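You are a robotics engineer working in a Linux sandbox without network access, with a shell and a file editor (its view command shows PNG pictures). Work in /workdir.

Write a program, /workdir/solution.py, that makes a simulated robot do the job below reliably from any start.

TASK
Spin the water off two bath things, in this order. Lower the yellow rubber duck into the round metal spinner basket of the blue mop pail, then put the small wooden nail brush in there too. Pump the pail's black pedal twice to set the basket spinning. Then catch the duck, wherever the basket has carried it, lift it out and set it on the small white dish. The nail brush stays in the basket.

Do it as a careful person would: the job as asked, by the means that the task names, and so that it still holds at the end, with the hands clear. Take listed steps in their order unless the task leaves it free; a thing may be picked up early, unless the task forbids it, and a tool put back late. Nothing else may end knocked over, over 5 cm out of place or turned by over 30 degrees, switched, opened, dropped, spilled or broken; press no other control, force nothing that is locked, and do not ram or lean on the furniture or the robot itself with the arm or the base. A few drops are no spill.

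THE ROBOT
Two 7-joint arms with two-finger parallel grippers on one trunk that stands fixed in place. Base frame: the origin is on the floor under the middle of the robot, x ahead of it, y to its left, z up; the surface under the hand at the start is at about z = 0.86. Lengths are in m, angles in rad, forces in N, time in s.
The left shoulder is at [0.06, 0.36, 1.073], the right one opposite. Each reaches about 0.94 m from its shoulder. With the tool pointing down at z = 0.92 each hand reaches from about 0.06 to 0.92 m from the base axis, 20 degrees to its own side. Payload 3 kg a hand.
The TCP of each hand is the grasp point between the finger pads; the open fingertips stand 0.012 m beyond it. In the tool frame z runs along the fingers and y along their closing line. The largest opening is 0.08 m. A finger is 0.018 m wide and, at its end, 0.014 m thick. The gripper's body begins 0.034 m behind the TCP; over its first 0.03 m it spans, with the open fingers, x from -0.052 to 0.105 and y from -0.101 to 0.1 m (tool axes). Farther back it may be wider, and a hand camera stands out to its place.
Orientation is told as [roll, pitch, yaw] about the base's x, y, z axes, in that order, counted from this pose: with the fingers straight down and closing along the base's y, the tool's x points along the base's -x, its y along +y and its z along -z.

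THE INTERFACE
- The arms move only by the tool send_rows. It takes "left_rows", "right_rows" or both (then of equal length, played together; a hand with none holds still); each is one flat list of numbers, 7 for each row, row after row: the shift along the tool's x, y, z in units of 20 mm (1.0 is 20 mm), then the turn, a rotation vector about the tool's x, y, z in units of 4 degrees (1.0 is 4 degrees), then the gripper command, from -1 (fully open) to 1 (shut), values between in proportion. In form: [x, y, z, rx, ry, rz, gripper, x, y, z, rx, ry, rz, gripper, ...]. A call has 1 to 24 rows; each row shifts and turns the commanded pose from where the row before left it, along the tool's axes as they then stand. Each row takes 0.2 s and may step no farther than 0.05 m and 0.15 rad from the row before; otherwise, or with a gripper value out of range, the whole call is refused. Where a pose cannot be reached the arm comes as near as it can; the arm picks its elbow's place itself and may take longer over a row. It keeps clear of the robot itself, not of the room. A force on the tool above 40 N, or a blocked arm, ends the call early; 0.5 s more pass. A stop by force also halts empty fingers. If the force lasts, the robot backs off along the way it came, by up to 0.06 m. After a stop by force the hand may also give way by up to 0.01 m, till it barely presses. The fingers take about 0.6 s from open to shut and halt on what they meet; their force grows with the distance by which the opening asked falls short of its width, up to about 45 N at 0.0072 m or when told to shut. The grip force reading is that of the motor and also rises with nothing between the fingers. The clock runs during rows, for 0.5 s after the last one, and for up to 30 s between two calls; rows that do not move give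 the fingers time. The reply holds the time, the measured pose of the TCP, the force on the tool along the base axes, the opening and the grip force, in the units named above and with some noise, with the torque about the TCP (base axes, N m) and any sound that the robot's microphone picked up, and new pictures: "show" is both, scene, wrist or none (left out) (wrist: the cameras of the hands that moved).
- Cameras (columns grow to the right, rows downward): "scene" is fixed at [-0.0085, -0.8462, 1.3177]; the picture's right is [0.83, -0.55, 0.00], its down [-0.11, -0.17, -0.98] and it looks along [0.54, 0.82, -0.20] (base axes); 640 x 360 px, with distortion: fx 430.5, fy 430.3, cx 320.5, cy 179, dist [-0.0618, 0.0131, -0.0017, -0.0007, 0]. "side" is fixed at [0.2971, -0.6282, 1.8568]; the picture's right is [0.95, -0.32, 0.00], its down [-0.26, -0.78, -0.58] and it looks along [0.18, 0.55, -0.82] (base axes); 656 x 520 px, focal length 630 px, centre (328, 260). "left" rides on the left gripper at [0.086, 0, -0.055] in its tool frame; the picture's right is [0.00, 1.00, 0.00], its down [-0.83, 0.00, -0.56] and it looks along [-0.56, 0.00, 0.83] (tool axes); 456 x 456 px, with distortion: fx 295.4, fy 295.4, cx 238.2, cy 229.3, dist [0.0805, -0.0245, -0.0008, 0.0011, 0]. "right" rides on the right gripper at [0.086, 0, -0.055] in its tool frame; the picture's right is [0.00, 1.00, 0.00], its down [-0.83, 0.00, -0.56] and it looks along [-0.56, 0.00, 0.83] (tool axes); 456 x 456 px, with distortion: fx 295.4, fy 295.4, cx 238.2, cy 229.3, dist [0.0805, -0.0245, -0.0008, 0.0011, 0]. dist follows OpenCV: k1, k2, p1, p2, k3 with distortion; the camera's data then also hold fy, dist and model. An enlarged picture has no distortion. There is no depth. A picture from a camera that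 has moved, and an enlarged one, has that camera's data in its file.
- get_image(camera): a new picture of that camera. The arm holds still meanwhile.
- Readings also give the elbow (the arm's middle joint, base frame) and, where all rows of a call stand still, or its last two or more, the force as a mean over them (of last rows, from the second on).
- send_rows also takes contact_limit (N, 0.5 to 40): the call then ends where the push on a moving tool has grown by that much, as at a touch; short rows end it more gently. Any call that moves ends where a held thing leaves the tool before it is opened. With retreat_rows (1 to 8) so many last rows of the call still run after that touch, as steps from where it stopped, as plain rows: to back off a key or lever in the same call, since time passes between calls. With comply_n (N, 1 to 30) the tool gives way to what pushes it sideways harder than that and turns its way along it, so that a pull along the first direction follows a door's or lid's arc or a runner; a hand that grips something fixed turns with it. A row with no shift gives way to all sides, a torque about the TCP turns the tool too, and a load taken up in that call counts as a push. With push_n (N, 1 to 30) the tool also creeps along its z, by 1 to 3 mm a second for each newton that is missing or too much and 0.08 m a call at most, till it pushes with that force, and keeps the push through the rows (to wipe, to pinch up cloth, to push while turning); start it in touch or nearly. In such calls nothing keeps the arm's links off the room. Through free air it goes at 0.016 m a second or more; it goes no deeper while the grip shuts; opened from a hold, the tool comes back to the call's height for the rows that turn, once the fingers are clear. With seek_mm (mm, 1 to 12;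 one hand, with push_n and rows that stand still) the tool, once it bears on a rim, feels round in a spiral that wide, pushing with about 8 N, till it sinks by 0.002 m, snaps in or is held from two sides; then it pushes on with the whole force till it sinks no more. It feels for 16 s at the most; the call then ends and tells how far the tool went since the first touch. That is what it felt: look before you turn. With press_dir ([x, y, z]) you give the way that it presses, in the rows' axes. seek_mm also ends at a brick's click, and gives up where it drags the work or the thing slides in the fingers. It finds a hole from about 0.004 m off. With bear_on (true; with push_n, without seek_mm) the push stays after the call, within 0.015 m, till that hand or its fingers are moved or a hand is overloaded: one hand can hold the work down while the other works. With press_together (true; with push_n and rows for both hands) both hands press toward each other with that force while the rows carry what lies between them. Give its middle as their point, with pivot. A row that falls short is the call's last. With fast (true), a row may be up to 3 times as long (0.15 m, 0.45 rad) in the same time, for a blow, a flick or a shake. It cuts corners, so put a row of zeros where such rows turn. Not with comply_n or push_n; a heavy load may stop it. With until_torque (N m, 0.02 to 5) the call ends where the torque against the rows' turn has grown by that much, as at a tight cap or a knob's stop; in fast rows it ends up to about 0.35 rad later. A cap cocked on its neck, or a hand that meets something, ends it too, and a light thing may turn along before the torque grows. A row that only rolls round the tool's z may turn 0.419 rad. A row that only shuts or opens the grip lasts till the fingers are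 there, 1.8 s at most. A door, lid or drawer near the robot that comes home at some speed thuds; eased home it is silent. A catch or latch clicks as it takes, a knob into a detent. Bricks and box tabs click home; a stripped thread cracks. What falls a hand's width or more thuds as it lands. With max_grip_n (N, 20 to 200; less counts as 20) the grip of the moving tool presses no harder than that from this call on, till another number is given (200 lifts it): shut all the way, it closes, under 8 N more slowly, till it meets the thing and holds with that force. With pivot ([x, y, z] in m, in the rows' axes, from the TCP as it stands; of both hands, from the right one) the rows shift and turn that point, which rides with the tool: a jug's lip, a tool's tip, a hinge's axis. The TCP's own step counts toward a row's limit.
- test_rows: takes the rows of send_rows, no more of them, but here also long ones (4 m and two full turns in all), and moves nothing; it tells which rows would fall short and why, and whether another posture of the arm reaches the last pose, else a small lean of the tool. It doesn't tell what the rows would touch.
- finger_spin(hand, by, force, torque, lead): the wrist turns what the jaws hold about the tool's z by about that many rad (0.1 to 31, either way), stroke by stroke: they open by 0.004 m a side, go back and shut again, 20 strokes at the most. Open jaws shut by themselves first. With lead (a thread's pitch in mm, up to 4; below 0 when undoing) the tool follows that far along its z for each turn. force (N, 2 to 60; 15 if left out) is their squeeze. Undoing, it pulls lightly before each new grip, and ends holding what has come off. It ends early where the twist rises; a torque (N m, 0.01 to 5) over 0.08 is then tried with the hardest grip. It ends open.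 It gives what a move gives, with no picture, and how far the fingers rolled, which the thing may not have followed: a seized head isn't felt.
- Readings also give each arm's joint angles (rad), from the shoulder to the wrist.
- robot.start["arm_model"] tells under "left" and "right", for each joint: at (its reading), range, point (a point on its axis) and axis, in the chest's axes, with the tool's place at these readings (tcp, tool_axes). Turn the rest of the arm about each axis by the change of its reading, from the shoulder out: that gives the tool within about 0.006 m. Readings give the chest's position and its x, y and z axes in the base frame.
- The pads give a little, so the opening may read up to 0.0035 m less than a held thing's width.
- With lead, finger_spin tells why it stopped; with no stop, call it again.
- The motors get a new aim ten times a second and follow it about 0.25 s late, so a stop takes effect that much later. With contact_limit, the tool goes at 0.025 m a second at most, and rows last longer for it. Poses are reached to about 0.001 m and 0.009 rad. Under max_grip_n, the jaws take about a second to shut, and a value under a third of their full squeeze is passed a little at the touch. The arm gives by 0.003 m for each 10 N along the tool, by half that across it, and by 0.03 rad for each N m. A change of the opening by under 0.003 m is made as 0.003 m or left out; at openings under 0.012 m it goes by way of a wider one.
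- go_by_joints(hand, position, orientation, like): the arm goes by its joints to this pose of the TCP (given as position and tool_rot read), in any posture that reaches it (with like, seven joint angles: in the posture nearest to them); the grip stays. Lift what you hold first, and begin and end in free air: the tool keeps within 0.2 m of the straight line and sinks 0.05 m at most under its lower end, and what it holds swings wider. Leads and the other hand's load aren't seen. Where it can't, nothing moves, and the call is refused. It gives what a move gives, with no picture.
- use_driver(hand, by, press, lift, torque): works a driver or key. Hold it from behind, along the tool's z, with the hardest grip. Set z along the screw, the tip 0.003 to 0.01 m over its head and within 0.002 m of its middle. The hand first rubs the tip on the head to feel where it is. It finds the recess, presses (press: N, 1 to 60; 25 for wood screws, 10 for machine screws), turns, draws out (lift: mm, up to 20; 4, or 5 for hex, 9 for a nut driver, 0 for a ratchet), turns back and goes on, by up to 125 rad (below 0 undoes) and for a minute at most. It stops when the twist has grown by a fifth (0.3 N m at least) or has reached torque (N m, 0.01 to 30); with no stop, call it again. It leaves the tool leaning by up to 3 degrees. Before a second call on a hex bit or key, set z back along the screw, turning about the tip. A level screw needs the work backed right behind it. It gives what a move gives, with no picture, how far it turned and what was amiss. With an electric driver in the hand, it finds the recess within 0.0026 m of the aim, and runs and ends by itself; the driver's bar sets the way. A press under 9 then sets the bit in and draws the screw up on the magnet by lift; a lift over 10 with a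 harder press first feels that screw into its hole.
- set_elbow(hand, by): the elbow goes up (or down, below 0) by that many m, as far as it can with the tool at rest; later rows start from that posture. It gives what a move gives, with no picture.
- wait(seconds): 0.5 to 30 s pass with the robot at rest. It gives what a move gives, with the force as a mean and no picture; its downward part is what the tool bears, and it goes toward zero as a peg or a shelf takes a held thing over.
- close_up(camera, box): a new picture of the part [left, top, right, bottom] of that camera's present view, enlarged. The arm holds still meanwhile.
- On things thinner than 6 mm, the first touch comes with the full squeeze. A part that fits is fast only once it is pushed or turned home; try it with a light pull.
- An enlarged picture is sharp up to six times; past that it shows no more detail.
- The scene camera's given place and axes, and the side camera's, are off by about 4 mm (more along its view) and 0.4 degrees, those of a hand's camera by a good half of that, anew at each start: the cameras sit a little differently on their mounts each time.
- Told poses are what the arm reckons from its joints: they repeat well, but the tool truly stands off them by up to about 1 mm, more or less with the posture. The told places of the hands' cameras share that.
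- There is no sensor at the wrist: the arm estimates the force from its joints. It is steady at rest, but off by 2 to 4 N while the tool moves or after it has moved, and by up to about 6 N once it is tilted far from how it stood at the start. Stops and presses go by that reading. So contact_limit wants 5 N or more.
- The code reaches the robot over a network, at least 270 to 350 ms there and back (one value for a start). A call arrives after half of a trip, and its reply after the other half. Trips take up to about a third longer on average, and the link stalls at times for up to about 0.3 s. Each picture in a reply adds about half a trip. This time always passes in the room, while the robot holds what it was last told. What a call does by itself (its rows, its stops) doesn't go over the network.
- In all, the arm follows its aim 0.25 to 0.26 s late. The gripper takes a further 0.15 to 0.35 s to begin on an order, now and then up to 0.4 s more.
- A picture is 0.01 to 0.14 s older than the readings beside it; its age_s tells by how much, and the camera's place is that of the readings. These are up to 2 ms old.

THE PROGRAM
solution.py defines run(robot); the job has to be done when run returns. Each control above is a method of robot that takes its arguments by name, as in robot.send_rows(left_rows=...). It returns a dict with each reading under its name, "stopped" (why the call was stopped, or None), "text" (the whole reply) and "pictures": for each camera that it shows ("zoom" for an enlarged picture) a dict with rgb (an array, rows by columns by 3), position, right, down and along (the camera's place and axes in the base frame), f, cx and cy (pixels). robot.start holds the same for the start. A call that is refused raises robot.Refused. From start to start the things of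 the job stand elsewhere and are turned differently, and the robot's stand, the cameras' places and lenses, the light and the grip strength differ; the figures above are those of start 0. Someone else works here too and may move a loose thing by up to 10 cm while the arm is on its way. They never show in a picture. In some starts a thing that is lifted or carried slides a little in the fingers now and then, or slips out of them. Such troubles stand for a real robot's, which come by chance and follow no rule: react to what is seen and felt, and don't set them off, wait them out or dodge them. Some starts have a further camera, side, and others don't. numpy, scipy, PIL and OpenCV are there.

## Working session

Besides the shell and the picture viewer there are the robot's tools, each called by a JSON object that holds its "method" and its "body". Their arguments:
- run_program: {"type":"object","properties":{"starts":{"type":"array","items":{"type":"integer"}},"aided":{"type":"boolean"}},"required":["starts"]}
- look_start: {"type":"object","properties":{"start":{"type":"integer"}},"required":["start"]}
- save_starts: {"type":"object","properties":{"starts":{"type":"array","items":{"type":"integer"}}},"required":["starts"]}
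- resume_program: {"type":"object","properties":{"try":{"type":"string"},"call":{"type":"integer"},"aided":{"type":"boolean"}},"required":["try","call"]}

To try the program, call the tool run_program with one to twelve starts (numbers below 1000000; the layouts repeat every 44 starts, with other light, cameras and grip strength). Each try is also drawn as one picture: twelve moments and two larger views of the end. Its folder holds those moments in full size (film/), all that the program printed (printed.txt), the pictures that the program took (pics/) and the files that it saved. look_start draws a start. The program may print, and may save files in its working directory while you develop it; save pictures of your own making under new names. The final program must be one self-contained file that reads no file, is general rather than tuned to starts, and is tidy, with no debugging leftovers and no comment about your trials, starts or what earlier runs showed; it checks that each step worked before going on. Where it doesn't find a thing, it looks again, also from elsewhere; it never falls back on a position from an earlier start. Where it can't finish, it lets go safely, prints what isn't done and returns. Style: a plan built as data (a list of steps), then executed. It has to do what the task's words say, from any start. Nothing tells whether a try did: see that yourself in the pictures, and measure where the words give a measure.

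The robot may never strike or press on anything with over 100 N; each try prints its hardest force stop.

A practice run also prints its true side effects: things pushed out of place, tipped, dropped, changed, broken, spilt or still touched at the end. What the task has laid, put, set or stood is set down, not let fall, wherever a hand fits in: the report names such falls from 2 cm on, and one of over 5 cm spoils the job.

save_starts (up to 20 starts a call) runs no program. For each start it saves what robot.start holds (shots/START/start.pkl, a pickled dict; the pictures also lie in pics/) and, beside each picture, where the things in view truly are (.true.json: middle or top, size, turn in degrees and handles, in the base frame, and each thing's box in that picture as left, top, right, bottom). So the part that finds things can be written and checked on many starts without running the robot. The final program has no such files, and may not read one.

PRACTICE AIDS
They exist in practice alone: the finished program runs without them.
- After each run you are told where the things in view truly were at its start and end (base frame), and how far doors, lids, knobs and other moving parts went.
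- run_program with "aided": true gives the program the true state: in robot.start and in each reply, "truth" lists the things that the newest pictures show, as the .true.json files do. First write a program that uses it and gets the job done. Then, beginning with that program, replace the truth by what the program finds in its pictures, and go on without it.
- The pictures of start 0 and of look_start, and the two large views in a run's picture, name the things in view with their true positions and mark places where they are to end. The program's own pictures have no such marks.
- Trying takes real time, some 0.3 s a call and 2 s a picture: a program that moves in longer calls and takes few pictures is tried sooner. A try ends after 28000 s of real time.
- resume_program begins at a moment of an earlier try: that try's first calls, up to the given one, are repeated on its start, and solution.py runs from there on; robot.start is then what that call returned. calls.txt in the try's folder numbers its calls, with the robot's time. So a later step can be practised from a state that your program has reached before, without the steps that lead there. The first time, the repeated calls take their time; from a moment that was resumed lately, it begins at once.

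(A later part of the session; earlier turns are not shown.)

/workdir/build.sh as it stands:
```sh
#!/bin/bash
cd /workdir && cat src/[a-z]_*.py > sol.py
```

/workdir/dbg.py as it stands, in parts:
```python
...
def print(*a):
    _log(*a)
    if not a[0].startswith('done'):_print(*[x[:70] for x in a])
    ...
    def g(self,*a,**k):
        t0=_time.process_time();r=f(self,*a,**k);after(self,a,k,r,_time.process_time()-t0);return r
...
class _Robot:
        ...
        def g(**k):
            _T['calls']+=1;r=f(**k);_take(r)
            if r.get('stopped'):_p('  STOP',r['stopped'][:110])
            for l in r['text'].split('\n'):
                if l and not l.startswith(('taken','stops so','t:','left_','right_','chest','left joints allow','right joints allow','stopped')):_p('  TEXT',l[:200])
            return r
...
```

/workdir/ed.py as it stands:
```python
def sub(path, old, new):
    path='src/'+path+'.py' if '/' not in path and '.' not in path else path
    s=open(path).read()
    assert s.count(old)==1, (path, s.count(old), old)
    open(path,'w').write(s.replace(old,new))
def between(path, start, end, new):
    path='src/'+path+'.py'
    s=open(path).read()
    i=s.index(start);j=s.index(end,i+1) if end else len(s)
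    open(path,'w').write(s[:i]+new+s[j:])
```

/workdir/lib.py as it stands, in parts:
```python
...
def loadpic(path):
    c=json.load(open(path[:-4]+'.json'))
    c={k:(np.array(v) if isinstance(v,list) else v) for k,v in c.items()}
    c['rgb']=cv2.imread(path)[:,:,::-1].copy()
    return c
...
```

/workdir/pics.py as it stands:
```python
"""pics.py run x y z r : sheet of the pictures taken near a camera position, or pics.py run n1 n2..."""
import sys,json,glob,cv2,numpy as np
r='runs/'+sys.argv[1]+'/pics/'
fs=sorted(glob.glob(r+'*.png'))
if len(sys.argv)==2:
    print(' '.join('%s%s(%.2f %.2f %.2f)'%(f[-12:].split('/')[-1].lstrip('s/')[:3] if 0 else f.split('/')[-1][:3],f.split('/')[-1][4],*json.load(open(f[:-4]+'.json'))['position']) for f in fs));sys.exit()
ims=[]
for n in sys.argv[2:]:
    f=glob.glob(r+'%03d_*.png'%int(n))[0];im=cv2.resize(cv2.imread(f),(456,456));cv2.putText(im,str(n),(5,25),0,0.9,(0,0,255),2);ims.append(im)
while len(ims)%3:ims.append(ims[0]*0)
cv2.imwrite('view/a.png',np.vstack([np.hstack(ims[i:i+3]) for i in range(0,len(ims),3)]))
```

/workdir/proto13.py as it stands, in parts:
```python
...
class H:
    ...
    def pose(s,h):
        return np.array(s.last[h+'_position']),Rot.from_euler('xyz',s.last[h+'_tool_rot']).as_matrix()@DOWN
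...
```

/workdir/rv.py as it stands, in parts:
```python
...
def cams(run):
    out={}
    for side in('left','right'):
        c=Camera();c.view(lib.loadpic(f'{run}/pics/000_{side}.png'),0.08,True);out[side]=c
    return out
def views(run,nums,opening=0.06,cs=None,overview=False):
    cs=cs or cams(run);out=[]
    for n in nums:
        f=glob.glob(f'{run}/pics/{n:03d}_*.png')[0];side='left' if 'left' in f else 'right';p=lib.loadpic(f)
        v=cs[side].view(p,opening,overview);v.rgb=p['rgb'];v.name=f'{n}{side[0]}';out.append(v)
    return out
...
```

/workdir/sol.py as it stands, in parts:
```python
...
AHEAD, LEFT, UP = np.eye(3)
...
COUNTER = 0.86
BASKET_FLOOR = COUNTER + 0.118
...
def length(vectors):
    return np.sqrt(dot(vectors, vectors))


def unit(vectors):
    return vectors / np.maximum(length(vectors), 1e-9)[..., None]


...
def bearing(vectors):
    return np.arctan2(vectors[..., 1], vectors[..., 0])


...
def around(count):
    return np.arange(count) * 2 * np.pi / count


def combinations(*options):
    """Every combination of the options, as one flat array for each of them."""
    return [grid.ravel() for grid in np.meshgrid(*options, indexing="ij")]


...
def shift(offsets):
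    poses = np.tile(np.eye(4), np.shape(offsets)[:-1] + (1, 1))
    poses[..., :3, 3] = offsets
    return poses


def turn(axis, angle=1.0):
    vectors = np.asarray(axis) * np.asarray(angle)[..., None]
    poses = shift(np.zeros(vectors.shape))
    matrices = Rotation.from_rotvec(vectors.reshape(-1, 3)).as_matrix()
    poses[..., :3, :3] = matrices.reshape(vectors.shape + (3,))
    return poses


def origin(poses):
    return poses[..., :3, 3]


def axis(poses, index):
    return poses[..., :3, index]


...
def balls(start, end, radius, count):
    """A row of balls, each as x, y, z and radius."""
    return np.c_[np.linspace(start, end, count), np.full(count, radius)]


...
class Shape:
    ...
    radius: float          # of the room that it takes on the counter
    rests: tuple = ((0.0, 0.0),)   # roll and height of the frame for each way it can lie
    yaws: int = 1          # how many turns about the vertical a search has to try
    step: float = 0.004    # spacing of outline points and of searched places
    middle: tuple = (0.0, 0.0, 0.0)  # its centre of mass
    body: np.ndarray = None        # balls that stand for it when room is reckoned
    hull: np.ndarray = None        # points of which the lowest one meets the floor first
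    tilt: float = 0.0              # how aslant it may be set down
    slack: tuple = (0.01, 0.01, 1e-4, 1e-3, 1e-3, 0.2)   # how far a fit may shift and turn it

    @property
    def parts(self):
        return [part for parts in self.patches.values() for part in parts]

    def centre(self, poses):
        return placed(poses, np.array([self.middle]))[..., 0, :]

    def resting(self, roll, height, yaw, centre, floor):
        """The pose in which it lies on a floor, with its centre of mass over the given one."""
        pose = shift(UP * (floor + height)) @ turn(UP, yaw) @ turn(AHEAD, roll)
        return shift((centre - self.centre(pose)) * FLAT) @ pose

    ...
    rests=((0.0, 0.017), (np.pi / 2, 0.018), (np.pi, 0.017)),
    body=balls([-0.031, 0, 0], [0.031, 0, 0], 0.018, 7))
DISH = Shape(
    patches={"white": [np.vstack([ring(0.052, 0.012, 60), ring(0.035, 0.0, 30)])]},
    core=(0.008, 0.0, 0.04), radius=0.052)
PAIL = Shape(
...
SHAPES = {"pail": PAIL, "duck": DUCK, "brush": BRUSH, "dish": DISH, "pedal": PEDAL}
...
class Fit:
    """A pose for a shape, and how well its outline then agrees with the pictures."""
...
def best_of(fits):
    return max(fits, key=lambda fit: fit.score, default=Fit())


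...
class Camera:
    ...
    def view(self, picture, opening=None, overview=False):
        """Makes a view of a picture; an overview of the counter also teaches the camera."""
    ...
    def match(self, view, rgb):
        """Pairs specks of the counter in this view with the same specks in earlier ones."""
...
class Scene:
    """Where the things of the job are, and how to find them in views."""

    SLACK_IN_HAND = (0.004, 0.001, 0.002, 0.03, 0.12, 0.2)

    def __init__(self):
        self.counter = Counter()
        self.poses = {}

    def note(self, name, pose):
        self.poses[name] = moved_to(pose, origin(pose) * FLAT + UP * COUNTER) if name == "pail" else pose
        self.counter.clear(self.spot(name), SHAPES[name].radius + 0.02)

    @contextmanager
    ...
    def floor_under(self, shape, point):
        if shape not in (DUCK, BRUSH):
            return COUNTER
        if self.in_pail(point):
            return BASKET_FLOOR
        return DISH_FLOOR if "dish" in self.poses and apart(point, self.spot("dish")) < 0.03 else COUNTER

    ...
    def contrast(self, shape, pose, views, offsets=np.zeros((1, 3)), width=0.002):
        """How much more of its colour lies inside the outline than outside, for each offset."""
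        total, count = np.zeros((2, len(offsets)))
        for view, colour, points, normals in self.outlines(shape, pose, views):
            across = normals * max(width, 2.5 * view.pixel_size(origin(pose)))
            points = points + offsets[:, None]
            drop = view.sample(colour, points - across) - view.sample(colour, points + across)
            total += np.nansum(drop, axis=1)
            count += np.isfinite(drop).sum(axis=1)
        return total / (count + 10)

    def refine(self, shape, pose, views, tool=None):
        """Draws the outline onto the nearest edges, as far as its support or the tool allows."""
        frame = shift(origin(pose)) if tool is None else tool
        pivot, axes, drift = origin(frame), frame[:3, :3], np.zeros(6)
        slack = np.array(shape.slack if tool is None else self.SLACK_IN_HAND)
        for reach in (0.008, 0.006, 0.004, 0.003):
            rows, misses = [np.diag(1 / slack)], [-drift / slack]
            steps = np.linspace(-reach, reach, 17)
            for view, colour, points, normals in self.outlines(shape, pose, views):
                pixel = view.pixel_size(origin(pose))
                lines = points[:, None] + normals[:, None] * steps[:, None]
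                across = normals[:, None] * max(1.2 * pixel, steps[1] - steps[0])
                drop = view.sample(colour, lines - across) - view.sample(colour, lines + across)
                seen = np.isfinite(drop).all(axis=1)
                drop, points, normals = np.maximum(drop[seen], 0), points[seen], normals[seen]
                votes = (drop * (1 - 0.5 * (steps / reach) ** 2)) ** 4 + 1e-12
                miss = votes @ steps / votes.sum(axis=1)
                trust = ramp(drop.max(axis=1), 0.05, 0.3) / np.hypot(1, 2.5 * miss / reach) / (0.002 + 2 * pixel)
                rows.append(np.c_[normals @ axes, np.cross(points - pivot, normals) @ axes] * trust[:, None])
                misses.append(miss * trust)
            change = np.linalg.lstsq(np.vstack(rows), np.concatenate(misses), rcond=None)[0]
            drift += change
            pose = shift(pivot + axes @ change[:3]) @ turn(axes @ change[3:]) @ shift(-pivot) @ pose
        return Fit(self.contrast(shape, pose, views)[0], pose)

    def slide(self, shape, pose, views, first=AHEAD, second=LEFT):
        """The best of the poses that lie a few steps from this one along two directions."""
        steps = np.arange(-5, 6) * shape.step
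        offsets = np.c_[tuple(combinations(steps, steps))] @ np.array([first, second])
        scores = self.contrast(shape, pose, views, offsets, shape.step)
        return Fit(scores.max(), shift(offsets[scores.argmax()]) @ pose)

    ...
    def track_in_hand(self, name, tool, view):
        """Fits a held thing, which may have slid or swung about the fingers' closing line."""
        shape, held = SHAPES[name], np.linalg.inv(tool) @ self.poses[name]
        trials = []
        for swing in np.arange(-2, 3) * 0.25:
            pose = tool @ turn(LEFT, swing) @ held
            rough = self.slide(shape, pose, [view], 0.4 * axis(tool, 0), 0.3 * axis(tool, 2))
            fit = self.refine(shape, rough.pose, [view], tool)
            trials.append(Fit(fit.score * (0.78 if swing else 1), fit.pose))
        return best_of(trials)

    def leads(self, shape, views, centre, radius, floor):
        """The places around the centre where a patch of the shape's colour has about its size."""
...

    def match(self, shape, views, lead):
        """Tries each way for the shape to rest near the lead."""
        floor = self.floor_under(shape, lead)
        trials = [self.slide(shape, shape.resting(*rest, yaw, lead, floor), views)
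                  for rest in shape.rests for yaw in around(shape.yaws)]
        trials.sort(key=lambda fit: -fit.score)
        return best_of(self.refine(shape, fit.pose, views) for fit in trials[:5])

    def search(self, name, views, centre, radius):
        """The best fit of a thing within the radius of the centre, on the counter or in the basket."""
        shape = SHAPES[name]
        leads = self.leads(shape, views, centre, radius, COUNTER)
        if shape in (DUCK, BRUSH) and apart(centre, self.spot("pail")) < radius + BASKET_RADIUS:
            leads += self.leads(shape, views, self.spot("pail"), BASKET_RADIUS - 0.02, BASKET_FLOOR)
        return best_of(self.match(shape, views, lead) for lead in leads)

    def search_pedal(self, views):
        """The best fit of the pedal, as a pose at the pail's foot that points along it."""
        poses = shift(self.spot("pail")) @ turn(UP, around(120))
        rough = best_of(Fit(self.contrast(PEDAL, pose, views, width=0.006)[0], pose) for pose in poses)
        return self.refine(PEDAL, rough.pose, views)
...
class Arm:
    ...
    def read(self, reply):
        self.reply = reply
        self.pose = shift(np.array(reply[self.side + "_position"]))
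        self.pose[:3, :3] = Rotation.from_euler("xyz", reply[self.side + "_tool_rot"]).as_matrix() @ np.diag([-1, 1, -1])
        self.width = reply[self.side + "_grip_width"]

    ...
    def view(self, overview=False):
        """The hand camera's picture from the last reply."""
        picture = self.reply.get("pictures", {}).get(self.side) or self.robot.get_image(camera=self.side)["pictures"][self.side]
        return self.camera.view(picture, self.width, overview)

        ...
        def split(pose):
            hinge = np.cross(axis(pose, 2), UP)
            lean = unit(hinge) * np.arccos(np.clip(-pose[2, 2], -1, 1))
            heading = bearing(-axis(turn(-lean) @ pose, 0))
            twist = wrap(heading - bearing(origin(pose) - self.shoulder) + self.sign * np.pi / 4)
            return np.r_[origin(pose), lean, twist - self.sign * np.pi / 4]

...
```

```bash
cd /workdir; cat rv.py t20.py ed.py; grep -h "NOTE dish" runs/*/log.txt runs/*/printed.txt | grep -o "score [0-9.]*" | sort | uniq -c | head -8; grep -h "track.* dish" runs/*/log.txt runs/*/printed.txt | grep -o "track [0-9.]*" | sort | uniq -c | head -12
```

```text
"""offline views of a run"""
import glob,re,sys,lib
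from sol import *
def cams(run):
    out={}
    for side in('left','right'):
        c=Camera();c.view(lib.loadpic(f'{run}/pics/000_{side}.png'),0.08,True);out[side]=c
    return out
def views(run,nums,opening=0.06,cs=None,overview=False):
    cs=cs or cams(run);out=[]
    for n in nums:
        f=glob.glob(f'{run}/pics/{n:03d}_*.png')[0];side='left' if 'left' in f else 'right';p=lib.loadpic(f)
        v=cs[side].view(p,opening,overview);v.rgb=p['rgb'];v.name=f'{n}{side[0]}';out.append(v)
    return out
def draw(v,sc,shape,pose,im,col=(255,0,255)):
    for _,c,pts,n in sc.outlines(shape,pose,[v]):
        for q in v.pixels(placed(np.linalg.inv(v.told@v.camera.mount),pts)):cv2.circle(im,(int(q[0]),int(q[1])),1,col,-1)
def sheet(ims,n,out='view/a.png',h=340):
    ims=[cv2.resize(i if i.ndim==3 else np.dstack([i]*3),(h,h),interpolation=cv2.INTER_AREA) for i in ims]
    while len(ims)%n:ims.append(ims[0]*0)
    cv2.imwrite(out,np.vstack([np.hstack(ims[i:i+n]) for i in range(0,len(ims),n)]))
def m8(v,k):return (np.nan_to_num(v.maps[k],nan=0.2)*255).clip(0,255).astype(np.uint8)
def bgr(v):
    im=v.rgb[:,:,::-1].copy();cv2.putText(im,v.name,(5,25),0,0.9,(0,0,255),2);return im
if __name__=='__main__':
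    vs=views(sys.argv[1],[int(x) for x in sys.argv[3:]]);ims=[]
    ks=sys.argv[2].split(',')
    for v in vs:ims+=[bgr(v)]+[m8(v,k) for k in ks if k]
    sheet(ims,4 if len(ks)!=2 else 6,h=340 if len(ks)!=2 else 260)
from t16 import *
for s in [int(x) for x in sys.argv[1:]] or range(44):
    job,t=setup(s);sc=job.scene;c=shift(sc.spot('pail')*FLAT+UP*BASKET_FLOOR)
    out=f'{s:2d} {sc.spot("pail")[:2].round(2)}'
    for r,face in((0.056,0),(0.058,45),(0.063,90),(0.052,180)):
        out+=' |'
        for b in around(12):
            sc.poses['duck']=c@turn(UP,b)@shift(AHEAD*r)@turn(UP,np.pi+np.radians(face))
            sc.poses['brush']=c@turn(UP,b+2.0)@shift(np.array([0.06,0,0.017]))@turn(UP,np.pi/2)
            g=list(job.planner.grips('duck'))
            m=min([x.cost for x in g],default=np.inf)
            out+='X' if m==np.inf else str(min(int(m),9))
    print(out,flush=True)
def sub(path, old, new):
    path='src/'+path+'.py' if '/' not in path and '.' not in path else path
    s=open(path).read()
    assert s.count(old)==1, (path, s.count(old), old)
    open(path,'w').write(s.replace(old,new))
def between(path, start, end, new):
    path='src/'+path+'.py'
    s=open(path).read()
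    i=s.index(start);j=s.index(end,i+1) if end else len(s)
    open(path,'w').write(s[:i]+new+s[j:])
      1 score 0.00
      1 score 0.52
      1 score 0.65
      1 score 0.68
      1 score 0.72
      2 score 0.74
      2 score 0.75
      2 score 0.76
      1 track 0.12
      1 track 0.22
      2 track 0.26
      1 track 0.29
      2 track 0.34
      2 track 0.37
      1 track 0.40
      1 track 0.42
      1 track 0.46
      1 track 0.48
      1 track 0.53
      1 track 0.54
```

```bash
cd /workdir; cat > e1.py <<'EOF'
from ed import *
sub('b_shapes','''    slack: tuple = (0.01, 0.01, 1e-4, 1e-3, 1e-3, 0.2)   # how far a fit may shift and turn it
''','''    slack: tuple = (0.01, 0.01, 1e-4, 1e-3, 1e-3, 0.2)   # how far a fit may shift and turn it
    weight: float = 1.0            # on the score of a fit; less where other things look alike
''')
sub('b_shapes','''    core=(0.008, 0.0, 0.04), radius=0.052)''','''    core=(0.008, 0.0, 0.04), radius=0.052, weight=0.72)''')
sub('b_shapes','''    body=balls([-0.031, 0, 0], [0.031, 0, 0], 0.018, 7))''','''    body=np.vstack([balls([-0.031, 0, 0], [0.031, 0, 0], 0.018, 7),
                    np.c_[(*combinations([-0.04, 0.04], [-0.01, 0.01], [-0.01, 0.01]), np.full(8, 0.008))]]))''')
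sub('d_scene','''        return total / (count + 10)
''','''        return shape.weight * total / (count + 10)
''')
sub('d_scene','''    def refine(self, shape, pose, views, tool=None):
        """Draws the outline onto the nearest edges, as far as its support or the tool allows."""
        frame = shift(origin(pose)) if tool is None else tool
        pivot, axes, drift = origin(frame), frame[:3, :3], np.zeros(6)
        slack = np.array(shape.slack if tool is None else self.SLACK_IN_HAND)
''','''    def refine(self, shape, pose, views, slack=None, frame=None):
        """Draws the outline onto the nearest edges, as far as the slack in the frame's axes allows."""
        frame = shift(origin(pose)) if frame is None else frame
        pivot, axes, drift = origin(frame), frame[:3, :3], np.zeros(6)
        slack = np.array(slack or shape.slack)
''')
sub('d_scene','''self.refine(shape, rough.pose, [view], tool)''','''self.refine(shape, rough.pose, [view], self.SLACK_IN_HAND, tool)''')
sub('d_scene','''    SLACK_IN_HAND = (0.004, 0.001, 0.002, 0.03, 0.12, 0.2)
''','''    SLACK_IN_HAND = (0.004, 0.001, 0.002, 0.03, 0.12, 0.2)
    SLACK_PROPPED = (0.01, 0.01, 0.004, 0.15, 0.15, 0.2)
''')
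between('d_scene','    def match(self, shape, views, lead):','    def search(self','''    def match(self, shape, views, lead):
        """Tries each way for the shape to rest near the lead."""
        floor = self.floor_under(shape, lead)
        poses = [shape.resting(*rest, yaw, lead, floor) for rest in shape.rests for yaw in around(shape.yaws)]
        return self.best_near(shape, poses, views)

    def match_propped(self, shape, views, lead):
        """The same for a thing that leans on something; this has to fit clearly better to count."""
        floor = self.floor_under(shape, lead) + 0.004
        middle = shift(shape.middle)
        poses = [shape.resting(*shape.rests[0], yaw, lead, floor) @ middle @ turn(hinge, 0.5) @ np.linalg.inv(middle)
                 for hinge in (AHEAD, -AHEAD, LEFT, -LEFT) for yaw in around(shape.yaws)]
        fit = self.best_near(shape, poses, views, self.SLACK_PROPPED)
        return Fit(0.8 * fit.score, fit.pose)

    def best_near(self, shape, poses, views, slack=None):
        trials = sorted((self.slide(shape, pose, views) for pose in poses), key=lambda fit: -fit.score)
        return best_of(self.refine(shape, fit.pose, views, slack) for fit in trials[:5])

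''')
EOF
python3 e1.py; ./build.sh; cat > t30.py <<'EOF'
import rv,lib,glob,sys,json,re,time
from sol import *
for run in sys.argv[1:]:
    run='runs/'+run;log=open(run+('/log.txt' if glob.glob(run+'/log.txt') else '/printed.txt')).read()
    c=np.array([*map(float,re.findall(r'NOTE pail \(([-.\d]+) ([-.\d]+)',log)[-1]),COUNTER])
    cs=rv.cams(run);sc=Scene();sc.counter.edge=c[0]-0.14;sc.poses['pail']=shift(c)
    nums=[]
    for f in sorted(glob.glob(f'{run}/pics/*t.png'))[2:]:
        p=lib.loadpic(f);d=unit(c+0.118*UP-p['position'])
        if p['position'][2]>1.21 and abs(np.arccos(d@p['along'])-0.2)<0.06:nums.append((int(f.split('/')[-1][:3]),p['position']))
    print(run)
    pairs=[(a,b) for (a,p),(b,q) in zip(nums,nums[1:]) if b-a<=4 and length(p-q)>0.03]
    for a,b in pairs[:8]:
        vs=rv.views(run,[a,b],0.08,cs);sc.poses={'pail':shift(c)};out=f'  {a} {b}'
        for n in('duck','brush'):
            f=best_of(sc.match(SHAPES[n],vs,l) for l in sc.leads(SHAPES[n],vs,c,0.078,BASKET_FLOOR))
            def d(f):return f' {f.score:.2f} {(origin(f.pose)-c).round(3)} {np.degrees(bearing(axis(f.pose,0))):.0f} t{np.degrees(np.arccos(min(1,f.pose[2,2]))):.0f}'
            if f.likely:
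                t=time.time();g=sc.match_propped(SHAPES[n],vs,SHAPES[n].centre(f.pose))
                out+=f' | {n}'+d(f)+(' PROP'+d(g) if g.score>f.score else ' p%.2f'%g.score)
                sc.poses[n]=best_of([f,g]).pose
        print(out,flush=True)
EOF
python3 t30.py 026_start35 026_start9 026_start13 > a.out & python3 t30.py 026_start8 026_start29 026_start40 > b.out; wait; cat a.out b.out
```

```text
runs/026_start35
  2 4
  78 79 | duck 0.52 [-0.013  0.049  0.118] -78 t0 p0.36
  120 121 | duck 0.22 [-0.007  0.074  0.118] 103 t0 p0.20 | brush 0.39 [ 0.011 -0.034  0.135] -39 t180 p0.34
  141 142 | duck 0.26 [ 0.039 -0.069  0.118] -76 t0 PROP 0.27 [ 0.039 -0.063  0.125] 112 t29 | brush 0.36 [0.019 0.07  0.135] 164 t0 p0.32
  142 143 | duck 0.28 [ 0.059 -0.068  0.152] 61 t90 PROP 0.36 [ 0.037 -0.064  0.127] 108 t30 | brush 0.51 [0.02  0.067 0.135] -18 t0 p0.41
  143 146 | duck 0.26 [ 0.06  -0.061  0.152] 74 t90 PROP 0.32 [ 0.035 -0.063  0.125] 107 t29 | brush 0.49 [0.019 0.067 0.135] 162 t0 p0.38
  146 147 | duck 0.21 [ 0.06  -0.058  0.152] 74 t90 PROP 0.22 [ 0.03  -0.062  0.122] 106 t25 | brush 0.39 [0.019 0.07  0.135] -18 t0 p0.24
  147 148 | duck 0.22 [ 0.059 -0.066  0.152] 61 t90 PROP 0.28 [ 0.039 -0.063  0.125] 109 t30 | brush 0.36 [0.019 0.07  0.135] 163 t0 p0.33
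runs/026_start9
  51 52 | duck 0.29 [-0.045  0.029  0.118] -34 t0 p0.21
  101 102 | duck 0.30 [-0.045  0.024  0.118] -31 t0 p0.20 | brush 0.21 [ 0.035 -0.036  0.136] 132 t90 PROP 0.24 [ 0.029 -0.035  0.146] -44 t30
  121 122 | duck 0.26 [0.05  0.025 0.118] -151 t0 p0.17 | brush 0.28 [-0.048 -0.006  0.135] 11 t0 p0.24
  122 124 | duck 0.25 [0.053 0.024 0.118] -151 t0 p0.22 | brush 0.26 [-0.046 -0.006  0.135] -168 t0 p0.23
runs/026_start13
  2 4
  40 41 | duck 0.54 [0.031 0.037 0.118] -119 t0 p0.39
  71 73 | duck 0.27 [0.036 0.04  0.118] -123 t0 p0.27 | brush 0.34 [-0.017 -0.029  0.135] 74 t0 p0.26
  97 98 | duck 0.25 [-0.049  0.03   0.118] -39 t0 PROP 0.29 [-0.056  0.037  0.12 ] -24 t24 | brush 0.43 [ 0.013 -0.073  0.135] 8 t0 p0.34
  98 100 | duck 0.32 [-0.045  0.03   0.118] -29 t0 p0.27 | brush 0.34 [ 0.011 -0.07   0.135] 8 t0 p0.27
  128 129 | brush 0.30 [ 0.017 -0.065  0.135] -164 t0 p0.25
runs/026_start8
  2 6
  71 74 | duck 0.25 [-0.038  0.018  0.118] -21 t0 p0.19
  121 122 | duck 0.29 [-0.039  0.015  0.118] -22 t0 p0.21 | brush 0.27 [ 0.043 -0.025  0.135] 151 t0 p0.20
  141 142 | duck 0.37 [-0.053  0.021  0.118] -21 t0 p0.23 | brush 0.20 [ 0.047 -0.019  0.135] 167 t0 p0.16
  142 143 | duck 0.30 [-0.054  0.022  0.118] -20 t0 p0.19 | brush 0.22 [ 0.048 -0.015  0.135] 168 t180 p0.20
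  167 168 | brush 0.34 [ 0.046 -0.033  0.136] 168 t90 p0.30
runs/026_start29
  3 4
  86 87 | duck 0.52 [-0.051  0.001  0.118] 2 t0 p0.32
  109 111 | duck 0.53 [-0.051  0.001  0.118] 2 t0 p0.34 | brush 0.40 [0.045 0.006 0.135] -6 t0 p0.35
  130 132 | duck 0.42 [0.041 0.037 0.118] -131 t0 p0.25 | brush 0.46 [-0.034 -0.039  0.135] 44 t0 p0.42
  132 133 | duck 0.41 [0.041 0.037 0.118] -129 t0 p0.27 | brush 0.48 [-0.031 -0.04   0.135] 44 t180 p0.39
  145 147 | duck 0.35 [ 0.041 -0.008  0.118] -64 t0 PROP 0.38 [ 0.025 -0.01   0.121] -83 t29 | brush 0.41 [-0.041 -0.033  0.135] 32 t0 p0.33
  167 169 | brush 0.45 [-0.038 -0.033  0.135] 34 t180 p0.34
runs/026_start40
  3 4
  40 41 | duck 0.45 [-0.023 -0.052  0.118] 66 t0 p0.30
  65 67 | duck 0.41 [-0.022 -0.053  0.118] 66 t0 p0.26 | brush 0.39 [0.025 0.015 0.135] -151 t0 p0.37
  84 85 | duck 0.37 [ 0.014 -0.057  0.118] 103 t0 p0.24 | brush 0.25 [0.085 0.02  0.136] -79 t90 PROP 0.25 [0.072 0.016 0.139] -79 t28
  85 87 | duck 0.41 [ 0.014 -0.055  0.118] 103 t0 p0.24 | brush 0.23 [0.071 0.03  0.135] 99 t0 PROP 0.31 [0.07  0.015 0.141] -81 t28
  108 110 | brush 0.30 [0.074 0.016 0.135] -81 t0 p0.27
```

```bash
cd /workdir; cat >> rv.py <<'EOF'
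def calibrated(run,c):
    """cameras after the run's overview pictures"""
    cs=cams(run)
    for f in sorted(glob.glob(f'{run}/pics/*t.png'))[2:]:
        p=lib.loadpic(f);d=unit(c+0.118*UP-p['position']);side='left' if 'left' in f else 'right'
        if p['position'][2]>1.205 and abs(np.arccos(d@p['along'])-0.2)>0.08 and len(cs[side].matches)<8:cs[side].view(p,0.08,True)
    return cs
EOF
sed -i 's/cs=rv.cams(run);/cs=rv.calibrated(run,c);/' t30.py
python3 t30.py 026_start35 026_start9 026_start13 > a.out & python3 t30.py 026_start8 026_start29 026_start40 > b.out; wait; cat a.out b.out
```

```text
runs/026_start35
  2 4
  78 79 | duck 0.54 [-0.014  0.05   0.118] -80 t0 p0.37
  120 121 | duck 0.21 [-0.005  0.078  0.118] 90 t0 PROP 0.27 [-0.005  0.073  0.126] -90 t31 | brush 0.49 [ 0.015 -0.03   0.135] -41 t0 p0.41
  141 142 | duck 0.26 [ 0.058 -0.065  0.152] 62 t90 PROP 0.28 [ 0.037 -0.063  0.125] 112 t29 | brush 0.41 [0.018 0.069 0.135] 163 t0 p0.35
  142 143 | duck 0.32 [ 0.059 -0.066  0.152] 61 t90 PROP 0.39 [ 0.038 -0.062  0.127] 109 t30 | brush 0.55 [0.02  0.068 0.135] 162 t0 p0.44
  143 146 | duck 0.24 [ 0.062 -0.061  0.152] 75 t90 PROP 0.34 [ 0.035 -0.064  0.125] 108 t29 | brush 0.54 [0.02  0.068 0.135] -18 t0 p0.37
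  146 147 | duck 0.22 [ 0.06  -0.061  0.152] 73 t90 PROP 0.24 [ 0.034 -0.064  0.122] 107 t29 | brush 0.39 [0.018 0.068 0.135] -17 t0 p0.26
  147 148 | duck 0.25 [ 0.058 -0.066  0.152] 61 t90 PROP 0.28 [ 0.038 -0.064  0.125] 111 t30 | brush 0.40 [0.018 0.069 0.135] 163 t0 p0.36
runs/026_start9
  51 52 | duck 0.36 [-0.046  0.028  0.118] -33 t0 p0.23
  101 102 | duck 0.38 [-0.045  0.026  0.118] -31 t0 p0.22 | brush 0.31 [ 0.033 -0.034  0.135] -44 t0 PROP 0.32 [ 0.031 -0.036  0.143] -44 t31
  121 122 | duck 0.32 [0.051 0.024 0.118] -151 t0 p0.18 | brush 0.36 [-0.05  -0.007  0.135] 12 t0 p0.30
  122 124 | duck 0.37 [0.051 0.024 0.118] -151 t0 p0.24 | brush 0.32 [-0.048 -0.006  0.135] 12 t0 p0.27
runs/026_start13
  2 4
  40 41 | duck 0.63 [0.032 0.039 0.118] -118 t0 p0.45
  71 73 | duck 0.27 [0.071 0.051 0.152] -73 t90 PROP 0.33 [0.045 0.05  0.124] -123 t21 | brush 0.44 [-0.016 -0.029  0.135] -106 t0 p0.33
  97 98 | duck 0.31 [-0.039  0.029  0.118] -29 t0 PROP 0.31 [-0.053  0.037  0.122] -25 t19 | brush 0.43 [ 0.012 -0.07   0.135] 8 t0 p0.32
  98 100 | duck 0.33 [-0.041  0.029  0.118] -25 t0 p0.27 | brush 0.41 [ 0.012 -0.07   0.135] -172 t0 p0.34
  128 129 | brush 0.44 [ 0.019 -0.067  0.135] -164 t0 p0.35
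runs/026_start8
  2 6
  71 74 | duck 0.28 [-0.035  0.023  0.118] -33 t0 p0.20
  121 122 | duck 0.32 [-0.038  0.016  0.118] -23 t0 p0.24 | brush 0.38 [ 0.042 -0.024  0.135] 151 t0 p0.28
  141 142 | duck 0.40 [-0.053  0.021  0.118] -18 t0 p0.26 | brush 0.25 [ 0.045 -0.019  0.135] 166 t0 p0.20
  142 143 | duck 0.35 [-0.053  0.023  0.118] -20 t0 p0.23 | brush 0.30 [ 0.047 -0.014  0.135] 168 t180 p0.26
  167 168 | brush 0.43 [ 0.048 -0.021  0.135] 166 t0 p0.37
runs/026_start29
  3 4
  86 87 | duck 0.56 [-0.05  -0.     0.118] 2 t0 p0.34
  109 111 | duck 0.53 [-0.05  -0.     0.118] 3 t0 p0.32 | brush 0.50 [0.047 0.006 0.135] 173 t0 p0.38
  130 132 | duck 0.51 [0.042 0.038 0.118] -129 t0 p0.31 | brush 0.53 [-0.032 -0.037  0.135] -136 t0 p0.42
  132 133 | duck 0.50 [0.043 0.037 0.118] -131 t0 p0.30 | brush 0.54 [-0.032 -0.039  0.135] 45 t0 p0.45
  145 147 | duck 0.36 [ 0.04  -0.006  0.118] -64 t0 PROP 0.40 [ 0.025 -0.01   0.124] -83 t27 | brush 0.39 [-0.037 -0.029  0.135] 32 t0 p0.33
  167 169 | brush 0.45 [-0.039 -0.032  0.135] -144 t0 p0.37
runs/026_start40
  3 4
  40 41 | duck 0.48 [-0.021 -0.053  0.118] 65 t0 p0.33
  65 67 | duck 0.44 [-0.02  -0.052  0.118] 67 t0 p0.25 | brush 0.53 [0.028 0.017 0.135] 29 t0 p0.41
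  84 85 | duck 0.39 [ 0.015 -0.055  0.118] 104 t0 p0.24 | brush 0.25 [0.084 0.022 0.136] -79 t90 PROP 0.26 [0.071 0.016 0.139] -78 t28
  85 87 | duck 0.44 [ 0.016 -0.055  0.118] 104 t0 p0.28 | brush 0.38 [0.073 0.015 0.135] -81 t0 p0.33
  108 110 | brush 0.31 [0.072 0.016 0.135] -81 t0 p0.28
```

```bash
cd /workdir; grep -h "duck" runs/026_start13/log.txt | grep "NOTE\|track\|in hand" | cut -c1-130; echo; grep -h "duck\|STOP\|fingers" runs/026_start29/log.txt | grep "NOTE\|track\|in hand\|STOP\|finge" | tail -22| cut -c1-130; python3 pics.py 026_start13 41 58 60 71 73 97 98 100; cp view/a.png view/b.png
```

```text
  53.4 #12 NOTE duck (0.695 0.221 0.860) yaw -109 up 1.00 ERR -2.6 -1.2 -0.5 yaw 1 tilt 0 score 0.53 edge 0 0.159
  73.6 #15  track 0.67 duck (0.697 0.221 0.860) yaw -112 up 1.00 ERR -1.0 -0.8 -0.5 yaw -2 tilt 0
  77.7 #16  track 0.56 duck (0.697 0.222 0.860) yaw -111 up 1.00 ERR -1.4 -0.3 -0.5 yaw -1 tilt 0
  83.5 #18  in hand 0.62 duck (0.702 0.225 0.880) yaw -109 up 1.00 ERR 2.3 1.0 -5.4 yaw 1 tilt 0 held [-0.0161  0.0221  0.0605]
  89.7 #20  in hand 0.58 duck (0.614 -0.024 1.134) yaw -134 up 0.98 ERR 3.1 0.8 -3.7 yaw 1 tilt 12 held [-0.0151  0.0219  0.0592]
 113.6 #29 NOTE duck (0.609 -0.011 0.978) yaw -118 up 1.00 ERR -0.4 -1.1 -0.5 yaw -1 tilt 0 score 0.62 edge 0 0.159
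 193.1 #53 NOTE duck (0.647 0.001 1.012) yaw -73 up 0.00 ERR -3.6 -1.4 -7.0 yaw 45 tilt 16 score 0.27 edge 0 0.158
 269.4 #75 NOTE duck (0.536 -0.020 0.978) yaw -28 up 1.00 ERR 1.4 -0.4 -3.5 yaw -5 tilt 15 score 0.33 edge 0 0.149
 269.4 #75 NOTE duck (0.536 -0.021 0.978) yaw -25 up 1.00 ERR 1.4 -0.7 -3.5 yaw -2 tilt 15 score 0.33 edge 0 0.149
 297.9 #81  track 0.27 duck (0.536 -0.024 0.978) yaw -23 up 1.00 ERR 1.5 -3.8 -3.5 yaw -0 tilt 15
 301.9 #82  track 0.22 duck (0.538 -0.027 0.978) yaw -21 up 1.00 ERR 3.1 -7.4 -3.5 yaw 2 tilt 15
 308.8 #85  in hand 0.33 duck (0.526 -0.014 1.002) yaw -27 up 0.98 ERR -3.7 3.1 -3.9 yaw -2 tilt 14 held [-0.0336  0.0032  0.0576]
 322.2 #88  in hand 0.66 duck (0.554 0.373 0.911) yaw -136 up 0.99 ERR 0.4 0.7 -3.8 yaw -1 tilt 10 held [-0.0277  0.0036  0.0592]
 341.6 #97 NOTE duck (0.558 0.373 0.864) yaw -136 up 1.00 ERR -1.7 -1.2 -0.5 yaw -1 tilt 0 score 0.60 edge 0 0.149

 225.8 #59  fingers (0.0579,) 0.0581 0.0
 235.2 #63 NOTE duck (0.573 0.407 0.978) yaw 4 up 1.00 ERR 0.3 -1.5 -0.5 yaw 3 tilt 0 score 0.56 edge 45 0.157
 271.7 #70  fingers (0.0,) 0.0356 24.3
 295.0 #78  fingers (0.0513,) 0.0515 0.1
 304.6 #82 NOTE duck (0.574 0.408 0.978) yaw 3 up 1.00 ERR 1.0 -0.3 -0.5 yaw 1 tilt 0 score 0.54 edge 45 0.157
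 362.0 #101 NOTE duck (0.667 0.446 0.978) yaw -129 up 1.00 ERR -0.5 -1.1 -0.5 yaw 1 tilt 0 score 0.51 edge 45 0.157
 362.0 #101 NOTE duck (0.667 0.446 0.978) yaw -129 up 1.00 ERR -0.1 -1.1 -0.5 yaw 1 tilt 0 score 0.50 edge 45 0.158
 375.8 #104  track 0.38 duck (0.666 0.446 0.978) yaw -129 up 1.00 ERR -0.5 -0.9 -0.5 yaw 1 tilt 0
 379.9 #105  track 0.35 duck (0.668 0.447 0.978) yaw -130 up 1.00 ERR 0.7 0.4 -0.5 yaw 0 tilt 0
 383.6 #106  fingers (0.0,) 0.0416 17.0
 385.6 #107  in hand 0.60 duck (0.667 0.447 0.998) yaw -129 up 1.00 ERR 2.1 1.7 -5.1 yaw 1 tilt 0 held [-0.0181  0.0043  0.0625]
 387.6 #108   STOP stopped in row 5 (left hand): the held thing left the tool; the commanded pose is now the measured one
 390.2 #109  fingers (0.07,) 0.0703 0.0
 408.7 #113 NOTE duck (0.664 0.402 0.978) yaw -61 up 1.00 ERR -2.1 -0.3 -3.5 yaw 19 tilt 23 score 0.37 edge 45 0.157
 421.2 #116  track 0.33 duck (0.668 0.399 0.978) yaw -60 up 1.00 ERR 1.8 -2.7 -3.5 yaw 20 tilt 23
 425.4 #117  track 0.19 duck (0.673 0.400 0.978) yaw -68 up 1.00 ERR 6.5 -2.0 -3.5 yaw 12 tilt 23
 429.0 #118  fingers (0.0,) 0.0459 18.4
 431.0 #119  in hand 0.29 duck (0.662 0.401 1.007) yaw -58 up 1.00 ERR 0.7 -3.4 0.8 yaw 21 tilt 22 held [0.0307 0.0073 0.0494]
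 439.9 #121  in hand 0.42 duck (0.118 0.833 0.909) yaw 6 up 0.99 ERR 2.5 -1.5 0.1 yaw 21 tilt 21 held [0.0323 0.0059 0.0501]
 446.9 #125   STOP stopped in row 2 (left hand): the force on the tool changed by as much as was asked; the commanded pose now li
 449.1 #126  fingers (0.0615,) 0.0614 0.0
 460.3 #130 NOTE duck (0.115 0.830 0.864) yaw 25 up 1.00 ERR 0.5 0.4 -0.5 yaw 2 tilt 0 score 0.52 edge 45 0.157Traceback (most recent call last):
  File "/workdir/pics.py", line 9, in <module>
    f=glob.glob(r+'%03d_*.png'%int(n))[0];im=cv2.resize(cv2.imread(f),(456,456));cv2.putText(im,str(n),(5,25),0,0.9,(0,0,255),2);ims.append(im)
      ~~~~~~~~~~~~~~~~~~~~~~~~~~~~~~~~^^^
IndexError: list index out of range
```

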